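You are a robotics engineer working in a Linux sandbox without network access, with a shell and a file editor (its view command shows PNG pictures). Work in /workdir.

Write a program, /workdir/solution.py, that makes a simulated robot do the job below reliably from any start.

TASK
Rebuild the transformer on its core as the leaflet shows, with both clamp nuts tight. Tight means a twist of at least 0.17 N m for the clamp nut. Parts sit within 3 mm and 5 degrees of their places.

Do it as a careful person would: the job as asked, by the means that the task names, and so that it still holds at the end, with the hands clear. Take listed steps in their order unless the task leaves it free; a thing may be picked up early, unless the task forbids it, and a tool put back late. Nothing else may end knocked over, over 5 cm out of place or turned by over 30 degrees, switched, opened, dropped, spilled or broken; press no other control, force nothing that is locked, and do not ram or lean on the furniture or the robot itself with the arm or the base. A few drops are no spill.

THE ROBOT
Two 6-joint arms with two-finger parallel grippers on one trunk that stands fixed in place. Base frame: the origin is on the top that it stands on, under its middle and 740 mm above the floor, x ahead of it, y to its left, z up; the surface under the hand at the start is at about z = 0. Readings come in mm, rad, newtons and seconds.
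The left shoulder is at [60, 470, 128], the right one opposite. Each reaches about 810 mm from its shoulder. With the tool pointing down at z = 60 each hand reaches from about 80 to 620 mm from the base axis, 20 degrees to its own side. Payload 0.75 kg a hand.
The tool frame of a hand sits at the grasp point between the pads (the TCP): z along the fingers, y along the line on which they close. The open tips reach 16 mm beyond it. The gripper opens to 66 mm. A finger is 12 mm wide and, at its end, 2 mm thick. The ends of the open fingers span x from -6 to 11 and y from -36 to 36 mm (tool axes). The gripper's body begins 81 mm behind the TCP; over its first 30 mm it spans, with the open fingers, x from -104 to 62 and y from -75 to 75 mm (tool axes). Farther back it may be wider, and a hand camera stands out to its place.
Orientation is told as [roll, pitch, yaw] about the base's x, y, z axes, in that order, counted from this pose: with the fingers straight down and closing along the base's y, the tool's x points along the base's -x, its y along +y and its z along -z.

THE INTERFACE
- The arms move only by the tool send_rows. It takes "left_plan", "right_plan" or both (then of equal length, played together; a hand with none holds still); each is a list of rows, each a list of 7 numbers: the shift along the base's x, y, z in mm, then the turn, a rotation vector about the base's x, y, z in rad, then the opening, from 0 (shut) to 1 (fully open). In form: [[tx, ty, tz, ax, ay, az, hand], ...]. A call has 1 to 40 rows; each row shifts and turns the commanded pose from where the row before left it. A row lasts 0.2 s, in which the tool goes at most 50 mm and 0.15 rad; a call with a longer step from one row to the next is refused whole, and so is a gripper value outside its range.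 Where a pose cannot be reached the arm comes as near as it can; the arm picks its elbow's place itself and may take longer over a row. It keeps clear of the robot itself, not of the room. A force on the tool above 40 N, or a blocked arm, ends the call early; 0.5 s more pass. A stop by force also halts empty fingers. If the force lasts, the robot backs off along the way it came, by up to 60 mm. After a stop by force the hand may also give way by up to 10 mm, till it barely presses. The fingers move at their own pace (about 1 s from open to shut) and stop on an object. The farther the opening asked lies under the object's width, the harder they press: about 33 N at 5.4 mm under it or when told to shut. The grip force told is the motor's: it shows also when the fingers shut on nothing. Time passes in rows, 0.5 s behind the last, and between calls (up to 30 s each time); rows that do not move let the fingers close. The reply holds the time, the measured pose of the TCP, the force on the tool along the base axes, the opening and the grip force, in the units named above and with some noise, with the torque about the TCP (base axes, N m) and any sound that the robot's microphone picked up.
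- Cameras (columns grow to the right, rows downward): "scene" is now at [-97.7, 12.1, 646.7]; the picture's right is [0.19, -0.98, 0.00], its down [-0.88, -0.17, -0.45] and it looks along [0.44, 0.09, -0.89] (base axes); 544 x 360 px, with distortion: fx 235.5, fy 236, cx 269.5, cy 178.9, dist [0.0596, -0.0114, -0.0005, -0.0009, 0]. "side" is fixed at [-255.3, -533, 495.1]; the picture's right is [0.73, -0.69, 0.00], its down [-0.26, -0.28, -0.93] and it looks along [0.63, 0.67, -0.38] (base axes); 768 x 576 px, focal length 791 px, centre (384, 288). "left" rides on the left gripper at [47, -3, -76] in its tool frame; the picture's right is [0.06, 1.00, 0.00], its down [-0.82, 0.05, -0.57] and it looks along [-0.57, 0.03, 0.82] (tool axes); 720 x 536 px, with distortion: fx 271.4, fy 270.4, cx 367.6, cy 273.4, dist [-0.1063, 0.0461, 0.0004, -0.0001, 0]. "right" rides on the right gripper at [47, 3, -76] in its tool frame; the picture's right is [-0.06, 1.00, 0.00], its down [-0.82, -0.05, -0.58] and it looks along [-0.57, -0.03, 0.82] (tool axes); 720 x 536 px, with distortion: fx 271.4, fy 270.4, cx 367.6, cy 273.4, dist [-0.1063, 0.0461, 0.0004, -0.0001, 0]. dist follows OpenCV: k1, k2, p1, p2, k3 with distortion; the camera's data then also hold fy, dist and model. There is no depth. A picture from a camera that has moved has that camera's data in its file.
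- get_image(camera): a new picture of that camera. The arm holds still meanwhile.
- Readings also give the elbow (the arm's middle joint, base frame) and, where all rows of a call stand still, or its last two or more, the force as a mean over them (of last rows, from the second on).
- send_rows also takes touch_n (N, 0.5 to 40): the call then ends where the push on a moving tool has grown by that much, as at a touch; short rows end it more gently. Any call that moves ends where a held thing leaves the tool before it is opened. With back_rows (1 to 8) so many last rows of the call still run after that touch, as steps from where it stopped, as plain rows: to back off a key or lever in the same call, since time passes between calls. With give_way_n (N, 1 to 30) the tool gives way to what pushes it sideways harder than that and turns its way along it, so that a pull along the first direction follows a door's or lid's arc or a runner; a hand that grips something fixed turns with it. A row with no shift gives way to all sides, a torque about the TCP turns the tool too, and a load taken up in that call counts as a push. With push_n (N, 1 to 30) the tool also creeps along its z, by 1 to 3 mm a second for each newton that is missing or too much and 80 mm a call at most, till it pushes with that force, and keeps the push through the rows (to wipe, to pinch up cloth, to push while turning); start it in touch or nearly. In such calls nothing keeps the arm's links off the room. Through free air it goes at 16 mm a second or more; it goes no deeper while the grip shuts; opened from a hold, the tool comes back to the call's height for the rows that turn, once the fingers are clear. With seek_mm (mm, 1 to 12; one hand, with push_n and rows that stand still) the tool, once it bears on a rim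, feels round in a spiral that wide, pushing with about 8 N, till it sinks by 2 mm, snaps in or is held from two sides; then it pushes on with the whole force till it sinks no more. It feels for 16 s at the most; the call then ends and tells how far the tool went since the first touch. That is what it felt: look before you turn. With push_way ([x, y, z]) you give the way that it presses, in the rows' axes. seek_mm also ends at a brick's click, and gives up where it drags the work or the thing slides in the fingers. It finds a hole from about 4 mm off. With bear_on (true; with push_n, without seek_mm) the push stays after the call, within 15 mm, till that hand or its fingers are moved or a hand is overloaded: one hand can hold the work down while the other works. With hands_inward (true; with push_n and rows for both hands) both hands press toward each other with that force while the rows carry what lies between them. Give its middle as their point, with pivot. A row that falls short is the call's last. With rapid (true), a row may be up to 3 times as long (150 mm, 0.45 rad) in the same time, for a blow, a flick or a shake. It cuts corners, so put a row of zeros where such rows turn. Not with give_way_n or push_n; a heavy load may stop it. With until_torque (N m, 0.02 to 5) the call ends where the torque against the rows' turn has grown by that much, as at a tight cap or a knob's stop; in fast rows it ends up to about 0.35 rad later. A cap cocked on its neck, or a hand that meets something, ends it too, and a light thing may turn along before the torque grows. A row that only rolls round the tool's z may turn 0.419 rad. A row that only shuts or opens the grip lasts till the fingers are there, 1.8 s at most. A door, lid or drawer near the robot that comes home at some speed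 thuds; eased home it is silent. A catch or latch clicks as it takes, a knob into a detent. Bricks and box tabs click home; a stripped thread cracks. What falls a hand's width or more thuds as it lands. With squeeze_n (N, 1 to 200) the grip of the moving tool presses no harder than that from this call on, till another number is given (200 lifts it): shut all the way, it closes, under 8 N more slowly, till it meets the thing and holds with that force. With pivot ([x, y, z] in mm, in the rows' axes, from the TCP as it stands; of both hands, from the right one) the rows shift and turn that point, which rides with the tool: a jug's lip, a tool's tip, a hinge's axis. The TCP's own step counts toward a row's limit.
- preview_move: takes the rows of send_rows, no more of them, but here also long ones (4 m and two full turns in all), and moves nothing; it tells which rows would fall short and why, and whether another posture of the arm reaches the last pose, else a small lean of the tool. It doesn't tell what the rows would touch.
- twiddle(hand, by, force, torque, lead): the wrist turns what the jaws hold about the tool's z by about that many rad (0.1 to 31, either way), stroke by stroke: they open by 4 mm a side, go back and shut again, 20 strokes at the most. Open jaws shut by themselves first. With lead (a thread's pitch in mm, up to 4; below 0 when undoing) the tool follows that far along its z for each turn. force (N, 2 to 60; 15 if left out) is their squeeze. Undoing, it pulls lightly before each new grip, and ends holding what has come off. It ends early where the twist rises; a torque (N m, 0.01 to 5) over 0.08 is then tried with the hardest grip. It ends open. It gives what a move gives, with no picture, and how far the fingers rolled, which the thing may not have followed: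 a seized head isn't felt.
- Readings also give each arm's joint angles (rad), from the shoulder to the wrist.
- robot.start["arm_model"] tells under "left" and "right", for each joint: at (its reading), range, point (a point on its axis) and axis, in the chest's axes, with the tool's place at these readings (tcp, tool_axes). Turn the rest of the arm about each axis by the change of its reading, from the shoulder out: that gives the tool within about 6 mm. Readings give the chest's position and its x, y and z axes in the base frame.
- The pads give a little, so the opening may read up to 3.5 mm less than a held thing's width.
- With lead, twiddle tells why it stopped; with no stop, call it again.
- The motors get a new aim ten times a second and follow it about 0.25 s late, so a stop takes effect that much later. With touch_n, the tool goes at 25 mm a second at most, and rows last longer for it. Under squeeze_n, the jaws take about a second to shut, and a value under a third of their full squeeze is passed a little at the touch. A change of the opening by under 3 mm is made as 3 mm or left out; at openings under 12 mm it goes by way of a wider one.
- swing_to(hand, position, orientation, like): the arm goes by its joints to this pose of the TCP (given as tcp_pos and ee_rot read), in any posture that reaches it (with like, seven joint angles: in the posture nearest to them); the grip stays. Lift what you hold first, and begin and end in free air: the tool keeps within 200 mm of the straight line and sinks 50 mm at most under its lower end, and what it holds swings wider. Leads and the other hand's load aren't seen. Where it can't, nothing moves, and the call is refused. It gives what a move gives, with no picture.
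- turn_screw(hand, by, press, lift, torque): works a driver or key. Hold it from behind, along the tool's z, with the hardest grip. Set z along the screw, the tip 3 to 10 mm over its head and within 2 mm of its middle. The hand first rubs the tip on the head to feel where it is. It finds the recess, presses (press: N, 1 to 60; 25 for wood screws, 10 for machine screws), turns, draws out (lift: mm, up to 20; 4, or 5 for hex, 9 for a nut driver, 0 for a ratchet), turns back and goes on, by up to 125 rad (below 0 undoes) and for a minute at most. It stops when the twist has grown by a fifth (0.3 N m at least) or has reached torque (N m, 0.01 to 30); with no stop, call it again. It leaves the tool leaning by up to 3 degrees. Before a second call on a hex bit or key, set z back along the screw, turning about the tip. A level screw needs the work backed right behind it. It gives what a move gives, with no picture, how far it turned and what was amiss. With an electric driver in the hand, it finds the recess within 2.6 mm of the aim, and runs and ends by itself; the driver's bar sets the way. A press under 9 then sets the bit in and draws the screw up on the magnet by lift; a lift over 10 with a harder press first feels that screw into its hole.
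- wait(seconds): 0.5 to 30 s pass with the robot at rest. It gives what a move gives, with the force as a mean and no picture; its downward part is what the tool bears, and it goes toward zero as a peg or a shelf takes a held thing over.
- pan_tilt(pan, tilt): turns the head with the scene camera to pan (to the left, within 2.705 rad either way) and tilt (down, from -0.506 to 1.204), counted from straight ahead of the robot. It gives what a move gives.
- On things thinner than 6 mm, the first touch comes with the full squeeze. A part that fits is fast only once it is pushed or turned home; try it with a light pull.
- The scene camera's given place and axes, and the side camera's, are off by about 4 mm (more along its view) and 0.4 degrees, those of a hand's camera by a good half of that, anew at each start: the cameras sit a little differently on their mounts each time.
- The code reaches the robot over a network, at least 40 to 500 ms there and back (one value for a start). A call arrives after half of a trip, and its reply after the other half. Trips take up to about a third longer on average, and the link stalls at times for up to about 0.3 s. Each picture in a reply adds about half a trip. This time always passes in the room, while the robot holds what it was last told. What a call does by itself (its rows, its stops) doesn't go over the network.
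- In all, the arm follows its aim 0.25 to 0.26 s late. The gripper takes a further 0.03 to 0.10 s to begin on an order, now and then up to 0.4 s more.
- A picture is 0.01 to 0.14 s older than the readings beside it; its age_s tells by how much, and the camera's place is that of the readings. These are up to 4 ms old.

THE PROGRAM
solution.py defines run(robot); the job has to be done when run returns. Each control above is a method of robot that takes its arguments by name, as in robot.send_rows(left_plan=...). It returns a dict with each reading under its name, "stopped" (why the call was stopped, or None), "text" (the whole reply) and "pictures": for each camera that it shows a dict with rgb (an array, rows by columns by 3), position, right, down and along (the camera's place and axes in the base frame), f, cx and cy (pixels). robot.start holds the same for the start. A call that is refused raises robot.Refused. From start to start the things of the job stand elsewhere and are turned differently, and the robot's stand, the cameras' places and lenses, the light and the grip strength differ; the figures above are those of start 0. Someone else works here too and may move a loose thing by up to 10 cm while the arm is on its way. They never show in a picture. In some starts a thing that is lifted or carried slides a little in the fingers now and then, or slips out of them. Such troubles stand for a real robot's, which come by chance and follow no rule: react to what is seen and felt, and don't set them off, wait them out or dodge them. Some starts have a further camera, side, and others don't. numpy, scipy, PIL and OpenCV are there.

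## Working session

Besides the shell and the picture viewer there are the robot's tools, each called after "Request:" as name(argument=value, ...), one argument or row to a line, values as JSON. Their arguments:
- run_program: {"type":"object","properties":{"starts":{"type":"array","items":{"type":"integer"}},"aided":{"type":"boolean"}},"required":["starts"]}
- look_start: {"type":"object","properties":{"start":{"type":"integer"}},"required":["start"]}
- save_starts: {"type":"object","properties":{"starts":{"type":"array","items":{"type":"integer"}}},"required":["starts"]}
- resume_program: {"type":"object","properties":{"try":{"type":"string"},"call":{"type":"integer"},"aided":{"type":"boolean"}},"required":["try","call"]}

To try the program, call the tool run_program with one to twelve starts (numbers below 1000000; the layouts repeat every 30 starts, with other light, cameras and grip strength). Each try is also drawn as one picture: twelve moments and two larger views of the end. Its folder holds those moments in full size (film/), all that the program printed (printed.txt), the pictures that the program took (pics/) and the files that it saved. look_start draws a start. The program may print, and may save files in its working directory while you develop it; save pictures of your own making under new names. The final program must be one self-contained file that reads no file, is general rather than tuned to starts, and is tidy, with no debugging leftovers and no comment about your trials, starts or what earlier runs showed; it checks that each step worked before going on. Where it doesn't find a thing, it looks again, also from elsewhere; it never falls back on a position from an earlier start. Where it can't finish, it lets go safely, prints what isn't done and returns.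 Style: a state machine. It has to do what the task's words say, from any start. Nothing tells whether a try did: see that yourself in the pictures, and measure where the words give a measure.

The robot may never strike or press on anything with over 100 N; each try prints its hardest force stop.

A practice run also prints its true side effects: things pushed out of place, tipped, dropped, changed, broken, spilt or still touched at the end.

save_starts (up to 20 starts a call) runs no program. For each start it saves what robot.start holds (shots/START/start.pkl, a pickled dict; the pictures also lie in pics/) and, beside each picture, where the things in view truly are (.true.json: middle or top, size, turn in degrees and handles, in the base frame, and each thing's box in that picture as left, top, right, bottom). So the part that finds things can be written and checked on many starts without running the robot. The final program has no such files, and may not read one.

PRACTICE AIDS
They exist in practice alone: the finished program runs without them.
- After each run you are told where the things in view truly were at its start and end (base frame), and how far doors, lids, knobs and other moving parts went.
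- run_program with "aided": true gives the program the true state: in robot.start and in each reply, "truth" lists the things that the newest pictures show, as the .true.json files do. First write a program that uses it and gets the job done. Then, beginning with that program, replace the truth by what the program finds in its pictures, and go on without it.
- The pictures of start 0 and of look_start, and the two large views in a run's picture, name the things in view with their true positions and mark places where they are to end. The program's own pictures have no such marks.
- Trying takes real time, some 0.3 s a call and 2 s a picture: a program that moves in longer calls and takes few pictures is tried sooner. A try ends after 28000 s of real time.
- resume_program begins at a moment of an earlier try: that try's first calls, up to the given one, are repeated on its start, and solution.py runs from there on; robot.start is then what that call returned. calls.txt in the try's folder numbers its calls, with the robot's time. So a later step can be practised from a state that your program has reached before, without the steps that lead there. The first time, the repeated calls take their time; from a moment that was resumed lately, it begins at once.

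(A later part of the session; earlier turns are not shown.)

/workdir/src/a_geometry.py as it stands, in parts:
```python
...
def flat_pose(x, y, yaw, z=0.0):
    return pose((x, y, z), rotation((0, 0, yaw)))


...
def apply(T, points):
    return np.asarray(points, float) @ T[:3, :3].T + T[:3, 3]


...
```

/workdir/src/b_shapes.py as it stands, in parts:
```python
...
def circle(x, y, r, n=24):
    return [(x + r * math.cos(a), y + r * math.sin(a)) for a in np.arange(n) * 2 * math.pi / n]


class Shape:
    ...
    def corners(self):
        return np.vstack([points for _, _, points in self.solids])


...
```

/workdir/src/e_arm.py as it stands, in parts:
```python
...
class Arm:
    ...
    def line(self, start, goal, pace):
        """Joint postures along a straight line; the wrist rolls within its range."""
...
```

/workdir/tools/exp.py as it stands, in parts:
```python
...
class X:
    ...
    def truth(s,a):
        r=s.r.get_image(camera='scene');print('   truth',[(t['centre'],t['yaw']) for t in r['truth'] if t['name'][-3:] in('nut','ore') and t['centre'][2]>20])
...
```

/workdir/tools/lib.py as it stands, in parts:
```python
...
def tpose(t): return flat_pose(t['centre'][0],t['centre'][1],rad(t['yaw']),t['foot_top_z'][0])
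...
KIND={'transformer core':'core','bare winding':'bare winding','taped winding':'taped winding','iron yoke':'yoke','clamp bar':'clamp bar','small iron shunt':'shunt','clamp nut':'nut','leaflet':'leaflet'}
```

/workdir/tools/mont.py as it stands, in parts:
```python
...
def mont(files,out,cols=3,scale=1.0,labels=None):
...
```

```bash
cd /workdir && cat src/c_fit.py src/d_chain.py
```

```text
# ---------------------------------------------------------------- fitting models to pictures

CHANNELS = np.array([[1 / 3, 1 / 3, 1 / 3], [1, 0, -1]])      # brightness and redness, from log colours
PIXEL_ORIGIN = -0.5                                           # the lens data count from a pixel's corner
EDGE_TRUST = 0.1                                              # neighbouring edge points err alike


class View:
    """A picture with its lens model; camera is its pose in the base frame."""

    def __init__(self, picture):
        self.rgb = cv2.GaussianBlur(np.asarray(picture["rgb"], np.float32), (0, 0), 0.6)
        self.focal = np.array([picture["f"], picture.get("fy", picture["f"])])
        self.centre = np.array([picture["cx"], picture["cy"]]) + PIXEL_ORIGIN
        self.dist = np.array(picture.get("dist", np.zeros(5)), float)
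        u, _, v = np.linalg.svd(np.array([picture["right"], picture["down"], picture["along"]]).T)
        self.camera = pose(picture["position"], u @ v)
        self.size = np.array(self.rgb.shape[1::-1])
        self.distances = None

    def distort(self, xy):
        k1, k2, p1, p2, k3 = self.dist
        x, y = xy[..., 0], xy[..., 1]
        r2 = np.minimum(x * x + y * y, 4.0)
        g = 1 + r2 * (k1 + r2 * (k2 + r2 * k3))
        return np.stack([x * g + 2 * p1 * x * y + p2 * (r2 + 2 * x * x),
                         y * g + p1 * (r2 + 2 * y * y) + 2 * p2 * x * y], -1)

    def project(self, points):
        local = apply(inverse(self.camera), points)
        return self.distort(local[..., :2] / np.maximum(local[..., 2:], 1.0)) * self.focal + self.centre

    def rays(self, pixels):
        seen = (np.asarray(pixels, float) - self.centre) / self.focal
        xy = seen.copy()
        for _ in range(12):
            xy += 0.9 * (seen - self.distort(xy))
        return unit(np.concatenate([xy, np.ones_like(xy[..., :1])], -1)) @ self.camera[:3, :3].T

    def inside(self, pixels, margin=4):
        return ((pixels > margin) & (pixels < self.size - 1 - margin)).all(-1)

    def colours(self, pixels):
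        """Colours at a two-dimensional array of pixel places."""
        return cv2.remap(self.rgb, pixels.astype(np.float32), None, cv2.INTER_LINEAR,
                         borderMode=cv2.BORDER_REPLICATE)


class Outline:
    """The edges of a posed shape that a view should show, given the other bodies round it."""

    def __init__(self, view, shape, T, others=()):
        eye = view.camera[:3, 3]
        edges = shape.edges
        sight = edges[:, :3] - apply(inverse(T), eye)
        front1, front2 = ((edges[:, k:k + 3] * sight).sum(1) < 0 for k in (6, 9))
        mark = edges[:, 12] > 0
        rounded = ((edges[:, 6:9] * edges[:, 9:12]).sum(1) > 0.8) & ~mark
        edges = edges[np.where(rounded, front1 != front2, front1 | front2)]
        points = apply(T, edges[:, :3])
        pixels = view.project(points)
        along = view.project(points + 0.5 * edges[:, 3:6] @ T[:3, :3].T) - pixels
        scale = view.focal[0] / norm(points - eye, axis=1)
        keep = view.inside(pixels) & (norm(along, axis=1) > 0.1 * scale)
        spread = 2 * shape.spacing * norm(along[keep], axis=1)
        edges, points, pixels, along = edges[keep], points[keep], pixels[keep], unit(along[keep])
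        across = np.c_[-along[:, 1], along[:, 0]]
        bodies = [(shape, T), *others]
        distance = norm(points - eye, axis=1)
        keep = cast(bodies, eye, unit(points - eye))[0] > distance - 1.5
        (d1, m1, n1), (d2, m2, n2) = (cast(bodies, eye, view.rays(pixels + s * across)) for s in (-0.8, 0.8))
        far1, far2 = np.minimum(d1, 1e4), np.minimum(d2, 1e4)
        keep &= (m1 != m2) | ((n1 * n2).sum(1) < 0.7) | (abs(far1 - far2) > 8) | (edges[:, 12] > 0)
        keep &= (np.minimum(d1, d2) > distance - 8) & (m1 != FINGER) & (m2 != FINGER)
        self.local, self.pixels = edges[keep, :3], pixels[keep]
        self.along, self.across = along[keep], across[keep]
        self.sides = np.c_[m1, m2][keep]
        self.mark = edges[keep, 12] > 0
        # sign tells which way the brightness (channel 0) or the redness (channel 1) must step, if known.
        before, after = self.sides.T
        self.channel = (REDNESS[before] != REDNESS[after]).astype(int)
        brightening = DARK[before] * (after == TABLE) - DARK[after] * (before == TABLE)
        self.sign = np.where(self.channel, np.sign(REDNESS[after] - REDNESS[before]), brightening)
        # Crowded points count less, and so do lower edges, which contact shadows blur.
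        self.worth = np.minimum(1, spread[keep] / 2) * np.where(edges[keep, 11] < 0, 0.4, 1)

    def __len__(self):
        return len(self.local)

    def find(self, view, span, count=4):
        """Offsets and strengths of the best steps in colour across each edge point."""
        offsets = np.arange(-span - 1, span + 1.1, 0.5)
        line = self.pixels[:, None] + offsets[:, None] * self.across[:, None]
        profile = sum(view.colours(line + s * self.along[:, None]) for s in (-1.5, 0, 1.5)) / 3
        step = profile[:, 2:] - profile[:, :-2]
        size = norm(step, axis=2)
        logs = np.log(profile + 15) @ CHANNELS.T
        way = np.take_along_axis(logs[:, 2:] - logs[:, :-2], self.channel[:, None, None], 2)[..., 0]
        way *= self.sign[:, None]
        before, middle, after = size[:, :-2], size[:, 1:-1], size[:, 2:]
        peaks = np.where((middle > before) & (middle >= after), middle, 0)
        place = offsets[2:-2] + 0.25 * (before - after) / np.minimum(before - 2 * middle + after, -1e-6)
        contrast = peaks / (norm(profile[:, 2:-2], axis=2) + 30)
        contrast = np.where(self.sign[:, None] != 0, np.maximum(way[:, 1:-1], 0) * (peaks > 0), contrast)
        best = np.argsort(-contrast, axis=1)[:, :count]
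        contrast = np.take_along_axis(contrast, best, 1)
        typical = np.where(self.sign != 0, 0.08, 0.03)[:, None]
        strength = contrast ** 2 / (contrast ** 2 + typical ** 2)
        return np.take_along_axis(place, best, 1), strength


class Fit:
    """A shape's pose fitted to a view. The pose moves by the twists in free, each with a unit prior."""

    def __init__(self, view, shape, T, free, others=(), attached=(), start=None, spans=(8, 4, 2.5)):
        self.amounts = np.zeros(len(free)) if start is None else np.array(start, float)
        self.score, self.count = 0.0, 0
        self.information = np.eye(len(free))
        for span in spans:
            self.pose = screw(self.amounts @ free) @ T
            self.outline = Outline(view, shape, self.pose, [*others, *((s, self.pose @ P) for s, P in attached)])
            if len(self.outline) < 12:
                self.score = 0.0
                return
            self.settle(view, free, span)
        self.pose = screw(self.amounts @ free) @ T

    def settle(self, view, free, span):
        """Match edge points softly to the steps found, tightening the match as the pose converges."""
        outline = self.outline
        place, strength = outline.find(view, span)
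        points = apply(self.pose, outline.local)
        moved = points + 1e-2 * (free[:, None, :3] + np.cross(free[:, None, 3:], points))
        J = ((view.project(moved) - outline.pixels) * outline.across).sum(2).T / 1e-2
        change = np.zeros(len(free))
        for sigma in np.geomspace(span / 2, max(0.6, span / 6), 8):
            error = place - (J @ change)[:, None]
            weight = strength * np.exp(-0.5 * (error / sigma) ** 2)
            weight *= outline.worth[:, None] / (weight.sum(1, keepdims=True) + 0.15)
            trust = EDGE_TRUST / sigma ** 2
            self.information = trust * (J.T * weight.sum(1)) @ J + np.eye(len(free))
            change += np.linalg.solve(self.information,
                                      trust * J.T @ (weight * error).sum(1) - self.amounts - change)
        self.amounts = self.amounts + change
        error = place - (J @ change)[:, None]
        self.support = (strength * np.exp(-0.5 * (error / 0.8) ** 2)).max(1)
        self.score, self.count = float(np.average(self.support, weights=outline.worth)), outline.worth.sum()
        self.weight, self.error = weight, error


def edge_distances(view):
    """For each channel and 16 directions, each pixel's distance to the nearest step up in that direction."""
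    logs = np.log(cv2.GaussianBlur(view.rgb, (0, 0), 0.9) + 15) @ CHANNELS.T.astype(np.float32)
    maps = []
    for image, threshold in zip(cv2.split(logs), (130, 250)):
        dx, dy = (np.int16(cv2.Sobel(image, cv2.CV_32F, *d) * 1000) for d in ((1, 0), (0, 1)))
        edges = cv2.Canny(dx, dy, threshold / 2, threshold, L2gradient=True) > 0
        angle = np.arctan2(dy, dx)
        maps.append([cv2.distanceTransform(np.uint8(~(edges & (abs(wrap(angle - k * math.pi / 8)) < 0.33))),
                                           cv2.DIST_L2, 3) for k in range(16)])
    return np.array(maps)


def search(view, shape, T, free, others=(), attached=(), tries=3):
    """The best Fit over the whole prior: a swarm of poses is annealed, and its best few are refined."""
    outline = Outline(view, shape, T, [*others, *((s, T @ P) for s, P in attached)])
    if len(outline) < 12:
        return Fit(view, shape, T, free, others, attached)
    if view.distances is None:
        view.distances = edge_distances(view)
    random = np.random.default_rng(len(outline))
    weight = np.where(outline.sign != 0, 1.0, 0.3) * outline.worth
    chosen = random.choice(len(outline), min(len(outline), 140), replace=False, p=weight / weight.sum())
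    points, sign, channel = apply(T, outline.local[chosen]), outline.sign[chosen], outline.channel[chosen]
    ahead = view.rays(outline.pixels[chosen] + outline.along[chosen])
    ahead = view.camera[:3, 3] + ahead * norm(points - view.camera[:3, 3], axis=1, keepdims=True)

    def rate(swarm, blur):
        twists = swarm @ free
        v, w = twists[:, :3], twists[:, 3:]
        turn = Rotation.from_rotvec(w).as_matrix().transpose(0, 2, 1)
        shift = (v + np.cross(w, v) / 2 + np.cross(w, np.cross(w, v)) / 6)[:, None]
        pixels = view.project(points @ turn + shift)
        along = view.project(ahead @ turn + shift) - pixels
        way = np.rint(np.arctan2(along[..., 0], -along[..., 1]) * 8 / math.pi).astype(int)
        u, r = np.clip(np.rint(pixels), 0, view.size - 1).astype(int).transpose(2, 0, 1)
        distance = np.minimum(np.where(sign >= 0, view.distances[channel, way % 16, r, u], 99),
                              np.where(sign <= 0, view.distances[channel, (way + 8) % 16, r, u], 99))
        match = np.where(view.inside(pixels), 1 / (1 + (distance / blur) ** 2), 0.25)
        return np.average(match, 1, weight[chosen]) - 0.003 * (swarm ** 2).sum(1)

    moved = points + 1e-2 * (free[:, None, :3] + np.cross(free[:, None, 3:], points))
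    J = (view.project(moved) - view.project(points)).reshape(len(free), -1) / 1e-2
    metric = J @ J.T / len(points)
    swarm = random.normal(size=(3000, len(free))) * 1.2
    swarm[0] = 0
    for blur in (6, 4, 3, 2, 1.5):
        parents = swarm[np.argsort(-rate(swarm, blur))[:40]]
        spread = np.linalg.cholesky(np.linalg.inv(metric / (0.5 * blur) ** 2 + 4 * np.eye(len(free))))
        swarm = np.vstack([parents, np.repeat(parents, 15, 0) + random.normal(size=(600, len(free))) @ spread.T])
    starts = []
    for a in swarm[np.argsort(-rate(swarm, 1.5))[:200]]:
        if len(starts) < tries and all((a - b) @ metric @ (a - b) > 9 for b in starts):
            starts.append(a)
    fits = [Fit(view, shape, T, free, others, attached, a, spans=(5, 3, 2.5)) for a in starts]
    return max(fits, key=lambda fit: fit.score - 0.002 * fit.amounts @ fit.amounts)


# ---------------------------------------------------------------- the arms

def turn_between(axis, u, v):
    """The angle about an axis that takes the direction u to v."""
    return math.atan2(axis @ np.cross(u, v), u @ v - (axis @ u) * (axis @ v))


class Chain:
    """Forward and inverse kinematics of one six-joint arm with a spherical wrist."""

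    def __init__(self, model, chest):
        real = [i for i, axis in enumerate(model["axis"]) if any(axis)]
        self.at, self.range = np.array(model["at"])[real], np.array(model["range"])[real]
        self.axes = unit(np.array(model["axis"])[real])
        self.points = np.array(model["point"])[real] + chest
        u, _, v = np.linalg.svd(np.array(model["tool_axes"]).T)
        self.tool = pose(np.array(model["tcp"]) + chest, u @ v)
        self.shoulder = self.points[1]

    def links(self, q):
        """The rigid motion of each link from the model's posture."""
        moves = [np.eye(4)]
        for axis, point, angle in zip(self.axes, self.points, q - self.at):
            R = rotation(axis * angle)
            moves.append(moves[-1] @ pose(point - R @ point, R))
        return moves[1:]

    def forward(self, q):
        return self.links(q)[-1] @ self.tool

    def twists(self, q):
        """Each joint's twist in the base frame."""
        moves = self.links(q)
        axes = np.array([T[:3, :3] @ a for T, a in zip(moves, self.axes)])
        points = np.array([apply(T, p) for T, p in zip(moves, self.points)])
        return np.c_[np.cross(points, axes), axes]

    def jacobian(self, q):
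        """How the joints shift the TCP and turn the tool."""
        twists = self.twists(q)
        return np.c_[twists[:, :3] + np.cross(twists[:, 3:], self.forward(q)[:3, 3]), twists[:, 3:]].T

    def wrist(self, T):
        return apply(T @ inverse(self.tool), self.points[4])

    def solve(self, T):
        """Joint angles for a tool pose, elbow up; the arm is left stretched for a pose out of reach."""
        a, (_, shoulder, elbow, _, wrist, _) = self.axes, self.points
        upper, fore, goal = elbow - shoulder, wrist - elbow, self.wrist(T) - shoulder
        t0 = turn_between(a[0], upper + fore, goal)
        bend = turn_between(a[2], upper, fore)
        cosine = (goal @ goal - upper @ upper - fore @ fore) / (2 * norm(upper) * norm(fore))
        t2 = math.copysign(math.acos(np.clip(cosine, -1, 1)), bend) - bend
        t1 = turn_between(a[1], upper + rotation(a[2] * t2) @ fore, rotation(-a[0] * t0) @ goal)
        arm = rotation(a[0] * t0) @ rotation(a[1] * t1) @ rotation(a[2] * t2)
        rest = arm.T @ T[:3, :3] @ self.tool[:3, :3].T
        bend = turn_between(a[4], a[3], a[5])
        t4 = math.copysign(math.acos(np.clip(a[3] @ rest @ a[5], -1, 1)), bend) - bend
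        t3 = turn_between(a[3], rotation(a[4] * t4) @ a[5], rest @ a[5])
        t5 = turn_between(a[5], a[4], (rotation(a[3] * t3) @ rotation(a[4] * t4)).T @ rest @ a[4])
        return wrap(self.at + (t0, t1, t2, t3, t4, t5))
```

```bash
cd /workdir && cat src/e_arm.py tools/exp.py
```

```text
class Belief:
    """A Kalman filter over the arms' calibration errors and the places of the things on the table."""

    def __init__(self):
        self.mean, self.covariance = np.zeros(0), np.zeros((0, 0))

    def add(self, values, sigmas):
        index = np.arange(len(values)) + len(self.mean)
        self.mean = np.pad(self.mean, (0, len(values)))
        self.covariance = np.pad(self.covariance, (0, len(values)))
        self.reset(index, values, sigmas)
        return index

    def reset(self, index, values, sigmas):
        self.mean[index] = values
        self.covariance[index] = self.covariance[:, index] = 0
        self.covariance[index, index] = np.square(sigmas)

    def spread(self, index, twists, noise):
        """Six twists that span what the given variables and the noise leave open."""
        S = twists.T @ self.covariance[np.ix_(index, index)] @ twists + noise.T @ noise
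        return np.linalg.cholesky(S).T

    def update(self, index, twists, free, fit):
        """Take in a Fit that was made along the twists of spread."""
        gain = self.covariance[:, index] @ twists @ np.linalg.inv(free)
        change = gain @ fit.amounts
        self.mean += change
        self.covariance -= gain @ (np.eye(6) - np.linalg.inv(fit.information)) @ gain.T
        self.covariance += np.diag((0.03 * change) ** 2)


JOINT_ERRORS = np.array([25, 12, 20, 45, 35, 30]) / 1000
MOUNT_ERRORS = (2.2, 2.2, 3.0, 0.25, 0.25, 0.25)
PICTURE_NOISE = (0.4, 0.4, 0.4, 0.12, 0.12, 0.12)
READING_WEIGHTS = 1 / np.array([0.08] * 3 + [0.0006] * 9)
ROW_TURN = 0.13
TRIM_LIMIT = np.array([20, 50, 60, 25, 45, 40]) / 1000
FINE_JOINTS = [0, 1, 4]                     # waist, shoulder and wrist pitch


class Arm:
    """One arm with its camera. Poses are true ones: the calibration errors are taken out."""

    def __init__(self, robot, side, belief):
        start = robot.start
        self.robot, self.side, self.belief = robot, side, belief
        self.chain = Chain(start["arm_model"][side], np.array(start["chest position"]))
        self.index = belief.add(np.zeros(12), [*JOINT_ERRORS, *np.ones(6)])
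        self.way = np.zeros(6)              # the way each joint last turned, against its friction
        self.grip = 1.0
        self.read(start)
        self.aim = pose(self.chain.forward(self.q + self.lag(self.q))[:3, 3], DOWN)
        self.given_mount = inverse(self.chain.forward(self.q)) @ View(start["pictures"][side]).camera

    def read(self, reply):
        """Blend the coarse joint angles with the finer reading of the tool's pose."""
        get = lambda name: np.array(reply[f"{self.side}_{name}"], float)
        q = np.delete(get("joint angles"), 2)
        told = pose(get("tcp_pos"), Rotation.from_euler("xyz", get("ee_rot")).as_matrix() @ DOWN)
        rows = np.vstack([self.chain.jacobian(q), np.eye(6)]) * READING_WEIGHTS[:, None]
        error = np.r_[difference(told, self.chain.forward(q)), np.zeros(6)] * READING_WEIGHTS
        self.q = q + np.linalg.lstsq(rows, error, rcond=None)[0]
        self.opening, self.reply = float(get("opening")), reply

    @property
    def offsets(self):
        return self.belief.mean[self.index[:6]]

    @property
    def tool(self):
        return self.chain.forward(self.q + self.offsets)

    @property
    def mount(self):
        return self.given_mount @ screw(self.belief.mean[self.index[6:]] @ freedoms(np.eye(4), MOUNT_ERRORS))

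    @property
    def camera(self):
        return self.tool @ self.mount

    def joints_for(self, T):
        return self.chain.solve(T) - self.offsets

    def view(self):
        view = View(self.robot.get_image(camera=self.side)["pictures"][self.side])
        view.camera = self.camera
        return view

    def lag(self, q):
        """How far each joint's aim has to lead it, against gravity and friction."""
        reach = norm((self.chain.wrist(self.chain.forward(q)) - self.chain.shoulder)[:2])
        sag = np.array([0, 3.3 - reach / 26, -3 - reach / 37, 0, 0, 0])
        friction = np.array([1.5, reach / 40, 6, 1.5, 2.5, 1.5])
        return (sag + self.way * friction) / 1000

    def send(self, rows, **options):
        for k in range(0, len(rows), 40):
            plan = [[*map(float, row), self.grip] for row in rows[k:k + 40]]
            self.read(self.robot.send_rows(**{f"{self.side}_plan": plan}, **options))
            if self.reply["stopped"]:
                self.aim = self.chain.forward(self.q)
                break
        return self.reply["stopped"]

    def follow(self, path, **options):
        """Go through joint postures, taking up each joint's play where it turns back."""
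        trim = np.clip(self.chain.solve(self.aim) - self.q - self.lag(self.q), -TRIM_LIMIT, TRIM_LIMIT)
        rows = []
        for last, q in zip([self.q, *path], path):
            self.way = np.where(abs(q - last) > 0.001, np.sign(q - last), self.way)
            aim = self.chain.forward(q + self.lag(q) + trim)
            step = difference(aim, self.aim)
            count = math.ceil(max(norm(step[:3]) / 49, norm(step[3:]) / 0.149, 1))
            rows += [step / count] * count
            self.aim = aim
        return self.send(rows + [np.zeros(6)], **options)

    def line(self, start, goal, pace):
        """Joint postures along a straight line; the wrist rolls within its range."""
        ends = []
        for T in (start, goal):
            lean = np.cross(-UP, T[:3, 2])
            lean = unit(lean) * math.asin(min(1.0, norm(lean)))
            yaw = yaw_of(rotation(-lean) @ T[:3, :3] @ DOWN)
            x, y, _ = self.chain.wrist(T) - self.chain.shoulder
            ends.append(np.r_[T[:3, 3], lean[:2], math.atan2(y, x) + wrap(yaw - math.atan2(y, x))])
        a, b = ends
        count = math.ceil(max(norm(b[:3] - a[:3]) / pace, norm(b[3:] - a[3:]) / ROW_TURN, 1))
        return [self.joints_for(tool_pose(p[:3], p[5], p[3:5])) for p in np.linspace(a, b, count + 1)[1:]]

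    def move(self, *goals, pace=30):
        path = [q for start, goal in zip([self.tool, *goals], goals) for q in self.line(start, goal, pace)]
        return self.follow(path)

    def nudge(self, goal, point, tolerance, tries=14):
        """Bring a point in the tool's frame to its goal, with one joint for each direction."""
        for attempt in range(tries):
            here = apply(self.tool, point)
            twists = self.chain.twists(self.q + self.offsets)[FINE_JOINTS]
            J = (twists[:, :3] + np.cross(twists[:, 3:], here)).T
            turns = np.linalg.solve(J, apply(goal, point) - here)
            across, down, outward = turns * norm(J, axis=0)
            slack = tolerance * (1 + attempt / tries)
            wanted = np.array([abs(across) > slack, abs(down) > 1.2, abs(outward) > slack])
            if not wanted.any():
                return True
            q = self.q.copy()
            q[FINE_JOINTS] += turns * wanted * (0.8, 0.6, 0.8)
            if self.follow([q]):
                break
        return False

    def dip(self, depth):
        """Lower the tool by the shoulder alone, which leaves it in line; gives how far it sank."""
        before = self.tool[2, 3]
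        step = np.eye(6)[1] * depth / norm((self.tool[:3, 3] - self.chain.shoulder)[:2])
        self.follow([self.q + step * share for share in (0.5, 1)])
        return before - self.tool[2, 3]

    def set_grip(self, width):
        self.grip = float(np.clip(width / 66, 0, 1))
        self.send([np.zeros(6)] * 2)


from lib import *
np.set_printoptions(suppress=True,linewidth=200,precision=2)
K=np.array([1,1,1,57.3,57.3,57.3])
class Thing:
    def __init__(s,kind,B,place):
        s.kind,s.shape,s.B=kind,SHAPES[kind],B;s.index=B.add(place,(6,6,0.1));s.seat=None
    @property
    def pose(s): return flat_pose(*s.B.mean[s.index])
TIP={'bare winding':5,'taped winding':5,'shunt':2.5,'yoke':4,'clamp bar':2.5,'nut':3}
class X:
    def __init__(s,robot):
        s.r=robot=Log(robot);s.B=B=Belief();s.arms={h:Arm(robot,h,B) for h in('left','right')};rng=np.random.default_rng(0);s.n=0
        s.things=[Thing(KIND[t['name']],B,np.r_[t['centre'][:2],rad(t['yaw'])]+rng.normal(size=3)*[3,3,0.04]) for t in robot.start['truth'] if t['name']!='leaflet']
        s.core=s.get('core')[0];s.held=None
        for h,a in s.arms.items():
            v=View(robot.start['pictures'][h]);v.camera=a.camera;s.fingers(a,v)
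    def get(s,k): return [t for t in s.things if t.kind==k]
    def save(s,v,fits,tag):
        s.n+=1;cv2.imwrite('v%03d_%s.png'%(s.n,tag),draw(v,fits))
    def fingers(s,a,v):
        tw=-freedoms(v.camera,MOUNT_ERRORS);idx=a.index[6:];free=s.B.spread(idx,tw,freedoms(v.camera,(0.3,0.3,0.3,0.05,0.05,0.05)))
        f=search(v,finger_edges(),a.tool,free)
        if f.score>0.7:s.B.update(idx,tw,free,f)
        print('fingers',a.side,round(f.score,2),s.B.mean[idx]*MOUNT_ERRORS)
    def others(s,a,but):
        o=[(finger_shape(a.opening),a.tool)]
        if s.held and s.held[0] is not but:o.append((s.held[0].shape,a.tool@s.held[1]))
        return o+[(t.shape,t.pose) for t in s.things if t is not but and t.seat is None and not(s.held and s.held[0] is t)]
    def sight(s,a,v,t):
        T=t.pose;tw=np.vstack([-a.chain.twists(a.q+a.offsets),-freedoms(v.camera,MOUNT_ERRORS),freedoms(pose(T[:3,3]),(1,1,0,0,0,57.2958))]);idx=np.r_[a.index,t.index]
        free=s.B.spread(idx,tw,freedoms(v.camera,PICTURE_NOISE))
        att=[(p.shape,p.seat) for p in s.things if p.seat is not None] if t is s.core else []
        f=search(v,t.shape,T,free,s.others(a,t),att);seen=inverse(v.camera)@f.pose
        d=difference(f.pose,T)*K
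        if f.score>0.5:s.B.update(idx,tw,free,f)
        s.save(v,[f],t.kind.replace(' ',''));v.camera=a.camera
        L=a.camera@seen;print(s.n,'sight',t.kind,'score %.2f n %d chi %.1f'%(f.score,f.count,f.amounts@f.amounts),'innov',d,'resid',difference(L,t.pose)*K)
        return L
    def inhand(s,a,v):
        t,P=s.held;T=a.tool@P
        free=freedoms(T,(1.5,0.8,1.5,1,2,1) if t.kind!='nut' else (1.5,0.8,1.5,1,2,0))
        o=s.others(a,t)+[(p.shape,s.core.pose@p.seat) for p in s.things if p.seat is not None]
        f=search(v,t.shape,T,free,o);s.save(v,[f],'hand')
        print(s.n,'inhand',t.kind,'score %.2f n %d'%(f.score,f.count),f.amounts*((1.5,0.8,1.5,1,2,1)[:len(free)]))
        if f.score>0.4:s.held=(t,inverse(a.tool)@f.pose)
    def go(s,a,*goals,tol=None):
        st=a.move(*goals);e=difference(goals[-1],a.tool)*K;o=[e]
        if tol:
            for k in range(5):
                if norm(e[:3])<tol and norm(e[3:])<tol:break
                a.move(goals[-1]);e=difference(goals[-1],a.tool)*K;o.append(e)
        print('  go',goals[-1][:3,3].round(0),st or '',extra(a.reply) or '',*[x.round(1) for x in o],'F',a.reply[a.side+'_force'])
    def travel(s,a,T,z=185,tol=None):
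        up=lambda P:pose((*P[:2,3],max(z,P[2,3])),P[:3,:3])
        s.go(a,up(a.tool),up(T),T,tol=tol)
    def roll(s,a,T): return a.chain.solve(T)[5]
    def calibrate(s,a):
        c=s.core.pose[:3,3];d=c-a.chain.shoulder;az=math.atan2(d[1],d[0])
        for turn,back,z in((0,50,175),(1.6,30,160),(-1.6,30,160),(0,130,150)):
            p=c-back*np.array([math.cos(az),math.sin(az),0])+z*UP
            s.travel(a,tool_pose(p,az+turn),z=160);s.sight(a,a.view(),s.core)
        print('offsets',a.offsets*1e3,np.sqrt(np.diag(s.B.covariance))[a.index[:6]]*1e3,'mount',s.B.mean[a.index[6:]]*MOUNT_ERRORS)
    def nudge(s,a,goal,pt,tol):
        n=s.r.n;ok=a.nudge(goal,pt,tol);print('  nudge',ok,s.r.n-n,'calls',apply(goal,pt)-apply(a.tool,pt),(difference(goal,a.tool)*K)[3:])
    def pick(s,a,t):
        G=[tool_pose((0,0,17.7+TIP[t.kind]),y) for y in(0,np.pi)]
        if t.kind=='nut':G=[tool_pose((0,0,17.7+TIP[t.kind]),y) for y in np.arange(8)*np.pi/4]
        G=min(G,key=lambda g:abs(s.roll(a,t.pose@g)))
        s.travel(a,shifted(t.pose@G,60*UP));L=s.sight(a,a.view(),t)
        s.go(a,shifted(L@G,24*UP));L=s.sight(a,a.view(),t)
        s.go(a,shifted(L@G,14*UP));s.go(a,shifted(L@G,4*UP));s.nudge(a,L@G,(0,0,12),0.6)
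        a.set_grip(0);print('closed',a.opening,a.reply[a.side+'_finger_force'],extra(a.reply))
        s.held=(t,inverse(G))
        s.go(a,shifted(a.tool,40*UP));s.inhand(a,a.view());print('opening',a.opening)
    def hover(s,a,seat,entry,roll=0):
        t=s.held[0]
        seat=min((seat@flat_pose(0,0,y) for y in((0,np.pi) if t.kind!='nut' else np.arange(32)*np.pi/16)),key=lambda S:abs(s.roll(a,s.core.pose@S@inverse(s.held[1]))-roll))
        at=lambda L,z:L@pose((*seat[:2,3],z),seat[:3,:3])@inverse(s.held[1])
        s.travel(a,at(s.core.pose,entry+28),z=160)
        for gap in(15,7,None):
            v=a.view();L=s.sight(a,v,s.core);s.inhand(a,v)
            print('   part vs seat',difference(inverse(L)@a.tool@s.held[1],seat)*K)
            if gap:s.go(a,at(L,entry+gap))
            if gap!=14:s.nudge(a,at(L,entry+3.5),s.held[1][:3,3],0.35)
        return seat,L,at
    def place(s,a,seat,entry):
        t=s.held[0];seat,L,at=s.hover(a,seat,entry);z=lambda:(inverse(L)@a.tool@s.held[1])[2,3]
        for k in range(3):
            if z()<max(entry-2,seat[2,3]+0.5):break
            print('  dip',a.dip(3),difference(at(L,entry),a.tool)*K)
        for k in range(9):
            if z()<seat[2,3]+0.5:break
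            s.go(a,at(L,max(z()-10,seat[2,3])))
        v=a.view();L=s.sight(a,v,s.core);s.inhand(a,v);print('   part vs seat',difference(inverse(L)@a.tool@s.held[1],seat)*K)
        a.set_grip(min(66,a.opening+12));s.held=None;t.seat=seat
        s.go(a,pose((*a.tool[:2,3],150),a.tool[:3,:3]));a.set_grip(66)
    def turn(s,a,by,n,**kw):
        step=np.r_[0,0,0,a.aim[:3,2]*by/n];a.aim=stepped(a.aim,step*n);q=a.q[5];st=a.send([step]*n+[np.zeros(6)]*2,**kw)
        print('  turn %.2f q5 %.3f lag %.0f'%(a.q[5]-q,a.q[5],(a.chain.solve(a.aim)[5]-a.q[5])*1e3),a.tool[:3,3],'F',a.reply[a.side+'_force'],'T',a.reply[a.side+'_wrist_torque'],st or '');return st
    def truth(s,a):
        r=s.r.get_image(camera='scene');print('   truth',[(t['centre'],t['yaw']) for t in r['truth'] if t['name'][-3:] in('nut','ore') and t['centre'][2]>20])
    def checkpoint(s,name):
        r=s.r;s.r=None
        for a in s.arms.values():a.robot=None
        import lib
        for c in(Belief,Arm,Chain,Shape):c.__module__='lib'
        pickle.dump(s,open(name+'.pkl','wb'));print('checkpoint',name,r.n);s.attach(r)
    def attach(s,r):
        s.r=r
        for a in s.arms.values():a.robot=r
def resume(path,robot):
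    x=pickle.load(open('/workdir/runs/'+path+'.pkl','rb'));x.attach(Log(robot));return x
```

```bash
cd /workdir && cat src/a_geometry.py src/b_shapes.py
```

```text
import math

import cv2
import numpy as np
from scipy.spatial import ConvexHull
from scipy.spatial.transform import Rotation

UP = np.array([0.0, 0.0, 1.0])
DOWN = np.diag([-1.0, 1.0, -1.0])          # tool axes with the fingers straight down
rad, norm = math.radians, np.linalg.norm


# ---------------------------------------------------------------- geometry

def rotation(vector):
    return cv2.Rodrigues(np.asarray(vector, float))[0]


def rotvec(matrix):
    return Rotation.from_matrix(matrix[:3, :3]).as_rotvec()


def pose(place=(0, 0, 0), axes=None):
    T = np.eye(4)
    T[:3, 3] = place
    if axes is not None:
        T[:3, :3] = axes
    return T


def flat_pose(x, y, yaw, z=0.0):
    return pose((x, y, z), rotation((0, 0, yaw)))


def tool_pose(place, yaw, lean=(0, 0)):
    """A pose with the fingers down, turned by yaw and then leaned by a level rotation vector."""
    return pose(place, rotation((*lean, 0)) @ rotation((0, 0, yaw)) @ DOWN)


def inverse(T):
    return pose(-T[:3, :3].T @ T[:3, 3], T[:3, :3].T)


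def apply(T, points):
    return np.asarray(points, float) @ T[:3, :3].T + T[:3, 3]


def shifted(T, shift):
    return pose(T[:3, 3] + shift, T[:3, :3])


def yaw_of(T):
    return math.atan2(T[1, 0], T[0, 0])


def lean_of(T):
    """Angle between a frame's z axis and the vertical line."""
    return math.acos(min(1.0, abs(T[2, 2])))


def wrap(angle, period=2 * math.pi):
    return (angle + period / 2) % period - period / 2


def unit(v):
    return v / np.maximum(norm(v, axis=-1, keepdims=True), 1e-9)


def difference(goal, now):
    """Shift and rotation vector that take one pose to the other."""
    return np.r_[goal[:3, 3] - now[:3, 3], rotvec(goal[:3, :3] @ now[:3, :3].T)]


def stepped(T, step):
    return pose(T[:3, 3] + step[:3], rotation(step[3:]) @ T[:3, :3])


def screw(twist):
    """The rigid motion of a twist (velocity of the origin, angular velocity)."""
    v, w = twist[:3], twist[3:]
    angle = max(norm(w), 1e-6)
    wv = np.cross(w, v)
    return pose(v + wv * (1 - math.cos(angle)) / angle ** 2
                + np.cross(w, wv) * (angle - math.sin(angle)) / angle ** 3, rotation(w))


def freedoms(frame, sigmas):
    """Twists along and about a frame's axes, each scaled by its standard deviation (mm, degrees)."""
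    axes, origin = frame[:3, :3].T, frame[:3, 3]
    shifts = [np.r_[a, 0, 0, 0] * s for a, s in zip(axes, sigmas[:3]) if s]
    turns = [np.r_[np.cross(origin, a), a] * rad(s) for a, s in zip(axes, sigmas[3:]) if s]
    return np.array(shifts + turns)


# ---------------------------------------------------------------- models of the parts

TABLE, FINGER, PLATE, IRON, STEEL, COPPER, TAPE, BLACK = range(8)
DARK = np.array([0, 1, 1, 1, 0, 0, 0, 1])            # materials that are always darker than the table
REDNESS = np.array([0, 0, 0, 0, 0, 1, -1, 0])        # materials that stand out by being red or blue


def rectangle(x0, x1, y0, y1):
    return [(x0, y0), (x1, y0), (x1, y1), (x0, y1)]


def circle(x, y, r, n=24):
    return [(x + r * math.cos(a), y + r * math.sin(a)) for a in np.arange(n) * 2 * math.pi / n]


class Shape:
    """A rigid body made of convex solids, with sample points along its edges."""

    def __init__(self, spacing=2.0):
        self.spacing = spacing
        self.solids = []                    # (planes, material, corner points)
        self.edges = np.zeros((0, 13))      # point, tangent, two face normals, 1 for a mark on a face

    def hull(self, points, material):
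        planes = np.unique(ConvexHull(points).equations.round(5), axis=0)
        self.solids.append((planes, material, np.asarray(points, float)))
        return self

    def line(self, a, b, n1, n2, mark=0):
        a, b = np.asarray(a, float), np.asarray(b, float)
        count = max(1, int(norm(b - a) / self.spacing + 0.4321))
        rows = [np.r_[a + (b - a) * (i + 0.5) / count, unit(b - a), n1, n2, mark] for i in range(count)]
        self.edges = np.vstack([self.edges, rows])

    def prism(self, outline, z0, z1, material, edges=True):
        """An upright prism over a counter-clockwise outline."""
        corners = np.c_[outline, np.zeros(len(outline))]
        self.hull(np.vstack([corners + z0 * UP, corners + z1 * UP]), material)
        following = np.roll(corners, -1, axis=0)
        sides = unit(np.cross(following - corners, UP))
        for i in range(len(corners) if edges else 0):
            self.line(corners[i] + z1 * UP, following[i] + z1 * UP, sides[i], UP)
            self.line(corners[i] + z0 * UP, following[i] + z0 * UP, sides[i], -UP)
            self.line(corners[i] + z0 * UP, corners[i] + z1 * UP, sides[i], sides[i - 1])
        return self

    def hole(self, x, y, z, r):
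        """The rim of a round hole in a top face."""
        rim = np.c_[circle(x, y, r, 20), np.full(20, z)]
        for a, b in zip(rim, np.roll(rim, -1, axis=0)):
            self.line(a, b, UP, UP, mark=1)
        return self

    def corners(self):
        return np.vstack([points for _, _, points in self.solids])


def cast(bodies, origin, rays):
    """Distance, material and face normal that each ray meets first among posed shapes."""
    depth = np.full(len(rays), np.inf)
    material = np.full(len(rays), TABLE)
    normal = np.zeros((len(rays), 3))
    for shape, T in bodies:
        start, ways = apply(inverse(T), origin), rays @ T[:3, :3]
        for planes, kind, _ in shape.solids:
            slope = ways @ planes[:, :3].T
            reach = -(planes[:, :3] @ start + planes[:, 3]) / np.where(slope == 0, 1e-12, slope)
            entries = np.where(slope < 0, reach, -np.inf)
            entry, leave = entries.max(1), np.where(slope < 0, np.inf, reach).min(1)
            hit = np.flatnonzero((entry < leave) & (entry > 0) & (entry < depth))
            depth[hit], material[hit] = entry[hit], kind
            normal[hit] = planes[entries[hit].argmax(1), :3] @ T[:3, :3].T
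    return depth, material, normal


def finger_shape(opening):
    """Both fingers in the tool frame."""
    blade = [(7, 0, 17), (-4, 0, 17), (7, 2, 17), (-4, 2, 17),
             (23, 6, -45), (-28, 7, -50), (21, 23, -43), (-26, 23, -50)]
    root = [(x, y, z) for x, z in ((27, -46), (29, -54), (16, -64), (0, -81), (-31, -81), (-31, -52), (18, -42))
            for y in (6, 29)]
    shape = Shape()
    for side in (1, -1):
        for points in (blade, root):
            shape.hull((np.array(points, float) + (0, opening / 2, 0)) * (1, side, 1), FINGER)
    return shape


def finger_edges():
    """Those edges of the wide open fingers that stand out in the hand's camera."""
    shape = Shape(1.5)
    for side in (1, -1):
        corners = np.array([(6.15, 33.38, 17.73), (-2.23, 33.38, 17.73), (6.15, 41.21, 17.73),
                            (-28, 40.82, -50), (20, 56, -38), (20, 40.82, -38)]) * (1, side, 1)
        near, far, outer, far_root, outer_root, _ = corners
        shape.hull(corners, BLACK)
        facing = (0.7, 0, -0.7)
        for a, b, share in ((far, far_root, 0.7), (outer, outer_root, 0.55), (near, far, 1)):
            shape.line(a, a + share * (b - a), facing, facing, mark=1)
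    return shape


def core_shape():
    shape = Shape().prism(rectangle(-88, 88, -42, 42), 0, 6, PLATE).prism(rectangle(-48, 48, -16, 16), 6, 22, IRON)
    for x0, x1 in ((-48, -32), (-16, 16), (32, 48)):
        shape.prism(rectangle(x0, x1, -16, 16), 22, LEG_TOP, IRON)
    for x in (-STUD_X, STUD_X):
        shape.prism(circle(x, 0, 2.9), 6, STUD_TOP - 1.2, STEEL)
        shape.prism(circle(x, 0, 1.9), STUD_TOP - 1.2, STUD_TOP, STEEL)
    return shape


def winding_shape(material):
    corner = [(25 + 6 * math.cos(a), 23 + 6 * math.sin(a)) for a in np.linspace(0, math.pi / 2, 5)]
    end = [(17, -29), *((x, -y) for x, y in corner[::-1]), *corner, (17, 29)]
    shape = Shape()
    for side in (1, -1):
        shape.prism(side * np.array(end), 0, 19, material)
        shape.prism(side * np.array(rectangle(-17, 17, 17, 29)), 0, 19, material)
    return shape


def block_shape(length, width, height, material):
    outline = rectangle(-length / 2, length / 2, -width / 2, width / 2)
    return Shape(1.5).prism(outline, 0, height, material)


LEG_TOP, STUD_X, STUD_TOP = 70, 68, 106
SHAPES = {
    "core": core_shape(),
    "bare winding": winding_shape(COPPER),
    "taped winding": winding_shape(TAPE),
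    "shunt": block_shape(14, 40, 9, IRON),
    "yoke": block_shape(96, 32, 16, IRON),
    "clamp bar": block_shape(160, 24, 10, STEEL).hole(-STUD_X, 0, 9.5, 4).hole(STUD_X, 0, 9.5, 4),
    "nut": Shape(1.5).prism(circle(0, 0, 11.8, 36), 0, 14, BLACK).hole(0, 0, 14, 3),
}
```

```bash
cd /workdir && cat tools/lib.py tools/dev.py tools/common.py tools/mont.py tools/t18.py tools/nutexp.py solution.py; ls runs/014_start30 shots/0; cat shots/0/*scene*true.json | head -c 2500
```

```text
import glob,sys
sys.path.insert(0,'/workdir/tools')
from common import *
from dev import *
from mont import mont
for _f in sorted(glob.glob('/workdir/src/*.py')):
    exec(compile(open(_f).read(),_f,'exec'))
def draw(view,fits,scale=1,box=None,g=0.6):
    im=gain(view.rgb,g)
    if box is None: box=(0,0,*view.size)
    if box=='auto':
        px=np.vstack([(f.outline if hasattr(f,'outline') else f).pixels for f in fits]); lo=np.maximum(px.min(0)-15,0).astype(int);hi=np.minimum(px.max(0)+15,view.size).astype(int);box=(*lo,*(hi-lo))
    x,y,w,h=box
    if scale>20: scale=scale/max(w,h)
    im=cv2.resize(im[y:y+h,x:x+w],None,fx=scale,fy=scale,interpolation=cv2.INTER_CUBIC)
    for f in fits:
        if hasattr(f,'outline'):
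            if not f.count: continue
            px=view.project(apply(f.pose,f.outline.local));sup=f.support if len(f.support)==len(px) else np.zeros(len(px))
        else: px=f.pixels;sup=np.ones(len(px))
        for p,s in zip(px,sup):
            q=(p-[x,y]+0.5)*scale-0.5
            cv2.circle(im,(int(round(q[0]*4)),int(round(q[1]*4))),3,(0,255,0) if s>0.4 else (0,0,255),-1,cv2.LINE_AA,2)
    return im
def tpose(t): return flat_pose(t['centre'][0],t['centre'][1],rad(t['yaw']),t['foot_top_z'][0])
def rpose(r,h): return pose(r[h+'_tcp_pos'],rmat(r[h+'_ee_rot']))
KIND={'transformer core':'core','bare winding':'bare winding','taped winding':'taped winding','iron yoke':'yoke','clamp bar':'clamp bar','small iron shunt':'shunt','clamp nut':'nut','leaflet':'leaflet'}
import numpy as np, pickle, os, time
from scipy.spatial.transform import Rotation as Rot
R0=np.diag([-1.,1,-1])
def rmat(rpy): return Rot.from_euler('xyz',rpy).as_matrix()@R0
class Log:
    """Wraps the robot and records every call."""
    def __init__(s,robot,name='log.pkl'):
        s.r=robot;s.start=robot.start;s.Refused=robot.Refused;s.f=open(name,'wb');s.n=0
        pickle.dump(('start',{},robot.start),s.f)
    def note(s,*a): pickle.dump(('note',a,{}),s.f);s.f.flush()
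    def __getattr__(s,k):
        fn=getattr(s.r,k)
        def call(**kw):
            r=fn(**kw);s.n+=1
            pickle.dump((k,kw,r),s.f);s.f.flush();return r
        return call
def readlog(run):
    f=open(run if run.endswith('.pkl') else run+'/log.pkl','rb');o=[]
    while True:
        try:o.append(pickle.load(f))
        except EOFError:return o
def extra(r):
    return [l for l in r['text'].split('\n') if not l.startswith(('left_','right_','chest','head pan','t:')) and 'joints allow' not in l]
class Simple:
    def __init__(s,robot):
        s.r=robot;st=robot.start;s.last=st
        s.cmd={h:[np.array(st[h+'_tcp_pos']),rmat(st[h+'_ee_rot'])] for h in('left','right')}
    def go(s,h,p,R,op=1,step=35,rest=1,**kw):
        p=np.array(p,float)
        if np.ndim(R)==1:R=rmat(R)
        d=p-s.cmd[h][0]; a=Rot.from_matrix(R@s.cmd[h][1].T).as_rotvec()
        n=int(max(1,np.ceil(np.linalg.norm(d)/step),np.ceil(np.linalg.norm(a)/0.14)))
        r=s.r.send_rows(**{h+'_plan':[[*(d/n),*(a/n),op]]*n+[[0]*6+[op]]*rest},**kw)
        s.cmd[h]=[p,R];s.last=r
        e=extra(r)
        if e or r['stopped']:print(h,p,r['stopped'],e)
        return r
class Kin:
    def __init__(s,model):
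        k=[0,1,3,4,5,6]
        s.at=np.array(model['at'])[k];s.ax=np.array(model['axis'])[k];s.ax/=np.linalg.norm(s.ax,axis=1)[:,None]
        s.pt=np.array(model['point'])[k]+[0,0,128];s.p0=np.array(model['tcp'])+[0,0,128.]
        u,_,v=np.linalg.svd(np.array(model['tool_axes']).T);s.R0=u@v
    def fk(s,q,jac=False):
        R=np.eye(3);t=np.zeros(3);A=[];P=[]
        for a,p,d in zip(s.ax,s.pt,q-s.at):
            A.append(R@a);P.append(R@p+t)
            Q=Rot.from_rotvec(a*d).as_matrix();t=t+R@(p-Q@p);R=R@Q
        p=R@s.p0+t;R=R@s.R0
        if jac:
            A=np.array(A);return p,R,np.vstack([np.cross(A,p-np.array(P)).T,A.T])
        return p,R
    def ik(s,p,R,q):
        q=np.array(q,float)
        for i in range(30):
            a,B,J=s.fk(q,True);e=np.r_[p-a,Rot.from_matrix(R@B.T).as_rotvec()]
            d=np.linalg.solve(J,e);q=q+d*min(1,0.3/max(abs(d).max(),1e-9))
            if abs(d).max()<1e-7:break
        return q
def jq(r,h): return np.array(r[h+'_joint angles'])[[0,1,3,4,5,6]]
import json,pickle,glob,numpy as np,cv2
def load(s): return pickle.load(open(f'/workdir/shots/{s}/start.pkl','rb'))
def truth(s):
    T={}
    for f in glob.glob(f'/workdir/shots/{s}/pics/*.true.json'):
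        for t in json.load(open(f))['things']:
            T[(t['name'],tuple(t['centre']))]=t
    return [t for k,t in sorted(T.items())]
def loadpic(stem):
    p=json.load(open(stem+'.json')); p['rgb']=cv2.imread(stem+'.png')[:,:,::-1].copy()
    for k in('position','right','down','along','dist'):
        if k in p: p[k]=np.array(p[k],float)
    return p
def proj(p,X):
    X=np.asarray(X,float)-p['position']; x=X@p['right'];y=X@p['down'];z=X@p['along']
    x=x/z;y=y/z
    if 'dist' in p:
        k1,k2,p1,p2,k3=p['dist'];r2=x*x+y*y;g=1+k1*r2+k2*r2*r2+k3*r2**3
        x,y=x*g+2*p1*x*y+p2*(r2+2*x*x),y*g+p1*(r2+2*y*y)+2*p2*x*y
    return np.stack([p['f']*x+p['cx'],p.get('fy',p['f'])*y+p['cy']],-1)
def gain(rgb,g=0.7):
    x=rgb.astype(np.float32);x=x/np.percentile(x,98)
    return np.ascontiguousarray((np.clip(x,0,1)**g*255).astype(np.uint8)[:,:,::-1])
def picsof(L):
    o=[];tag=None
    for k,a,r in L:
        if k=='note':tag=a[0]
        elif k=='get_image':o.append((tag,a['camera'],r['pictures'][a['camera']],r))
    return o
import sys,cv2,numpy as np
def mont(files,out,cols=3,scale=1.0,labels=None):
    ims=[cv2.imread(f) if isinstance(f,str) else f for f in files]
    ims=[cv2.resize(i,None,fx=scale,fy=scale,interpolation=cv2.INTER_AREA if scale<1 else cv2.INTER_CUBIC) for i in ims]
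    h=max(i.shape[0] for i in ims);w=max(i.shape[1] for i in ims)
    rows=(len(ims)+cols-1)//cols
    M=np.zeros((rows*h,cols*w,3),np.uint8)
    for k,i in enumerate(ims):
        r,c=divmod(k,cols); M[r*h:r*h+i.shape[0],c*w:c*w+i.shape[1]]=i
        l=labels[k] if labels else (files[k][-28:] if isinstance(files[k],str) else str(k))
        cv2.putText(M,l,(c*w+3,r*h+14),0,0.45,(0,255,255),1)
    cv2.imwrite(out,M)
if __name__=='__main__':
    mont(sys.argv[4:],sys.argv[1],int(sys.argv[2]),float(sys.argv[3]))
from lib import *
def ortho(v,z=5,res=2.5):
    x,y=np.meshgrid(np.arange(700,-80,-res),np.arange(480,-480,-res),indexing='ij')
    return v.colours(v.project(np.stack([x,y,0*x+z],-1)))
if __name__=='__main__':
    ims=[]
    for s in (30,33,34,35,36,37,39,41):
        P=picsof(readlog('runs/014_start%d'%s));ims.append(gain(ortho(View(P[0][2])),0.8))
    mont(ims,'view/m1.png',4,1)
from exp import *
def nuts(x,a,seat,L):
    z=lambda:(inverse(L)@a.tool@x.held[1])[2,3]
    def tr():
        r=x.r.get_image(camera=a.side);print('   truth',[(t['centre'],t['yaw']) for t in r['truth'] if t['name'][-3:] in('nut','ore') and t['centre'][2]>20],x.r.n)
    for k in range(4):
        d=a.dip(2.5);print('dip',d,z(),a.reply[a.side+'_force'])
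        if z()<106 and d<0.7:break
    stud=apply(L,(68,0,0));zt=stud[2]+97+17.7+6
    for k in range(12):
        st=x.turn(a,4.8,12,until_torque=0.15);tr()
        if st:break
        a.dip(-0.6);a.set_grip(36);print('  opened',a.tool[:3,3]);x.turn(a,-4.8,12);zt=stud[2]+max(103-0.76*k,97)+17.7+4
        G=pose((*stud[:2],zt),a.tool[:3,:3]);x.nudge(a,G,(0,0,12),0.5);a.set_grip(0);print('  closed',a.opening,a.tool[:3,3],x.r.n)
    x.checkpoint('tight')
    for k in range(10):x.turn(a,0.03,2);tr()
import sys; sys.path.insert(0,'/workdir/tools')
from lib import *
def run(robot):
    robot=Log(robot);B=Belief();arms=[Arm(robot,h,B) for h in('left','right')]
    park=lambda a:tool_pose((280,0.96*a.chain.shoulder[1],230),0)
    for a in arms:a.move(park(a))
    robot.note('scene');robot.get_image(camera='scene')
    for a in arms:
        sg=-np.sign(a.chain.shoulder[1])
        for R,az in((300,45),(480,45),(450,75)):
            az=sg*rad(az);a.move(tool_pose((60+R*math.cos(az),a.chain.shoulder[1]+R*math.sin(az),245),az));robot.note('survey');a.view()
            if extra(a.reply):print(extra(a.reply))
        a.move(park(a))
runs/014_start30:
calls.txt
film
film.png
log.pkl
pics
printed.txt
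solution.py

shots/0:
pics
start.pklcat: 'shots/0/*scene*true.json': No such file or directory
```

View /workdir/start0/pics/000_side.png

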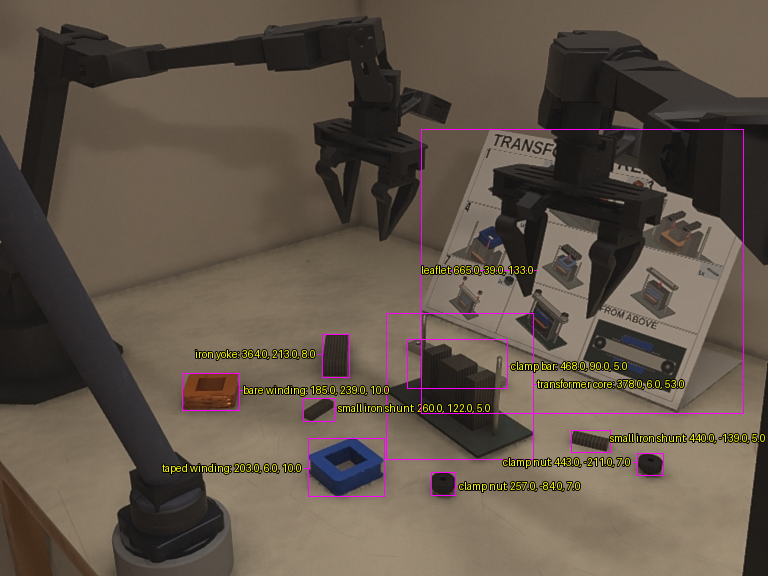

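```bash
cd /workdir && cat > tools/t19.py <<'EOF'
from lib import *
ims=[]
for s in range(30):
    im=np.full((300,380,3),235,np.uint8)
    P=lambda p:(int(190-p[1]*0.36),int(270-p[0]*0.36))
    for sy in(470,-470):
        cv2.circle(im,P((60,sy)),int(115*.36),(0,0,0),1);cv2.circle(im,P((60,sy)),int(585*.36),(180,180,255),1)
    cv2.circle(im,P((0,0)),18,(0,0,0),1)
    for t in truth(s):
        k=KIND[t['name']]
        if k=='leaflet':
            x,y=t['centre'][:2];T=flat_pose(x,y,rad(t['yaw']));c=apply(T,[(-210,-96,0),(210,-96,0)]);cv2.line(im,P(c[0]),P(c[1]),(0,150,0),2);continue
        c=apply(tpose(t),SHAPES[k].corners())[:,:2];h=ConvexHull(c).vertices
        col={'core':(120,120,120),'bare winding':(0,120,230),'taped winding':(200,80,0),'yoke':(40,40,40),'shunt':(0,0,160),'nut':(0,0,0),'clamp bar':(190,190,120)}[k]
        cv2.fillPoly(im,[np.array([P(p) for p in c[h]])],col)
    ims.append(im)
mont(ims,'view/m1.png',6,0.85)
print(truth(0)[0],truth(0)[4])
EOF
cd tools && cd .. && python tools/t19.py
```

```text
{'name': 'bare winding', 'centre': [185.0, 239.0, 10.0], 'size': [62.0, 58.0, 19.0], 'yaw': -40.0, 'tilt': 0, 'foot_top_z': [0.0, 19.0], 'box': [495, -40, 539, -13]} {'name': 'iron yoke', 'centre': [364.0, 213.0, 8.0], 'size': [96.0, 32.0, 16.0], 'yaw': -132.0, 'tilt': 0, 'foot_top_z': [0.0, 16.0], 'box': [403, 116, 483, 204]}
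```

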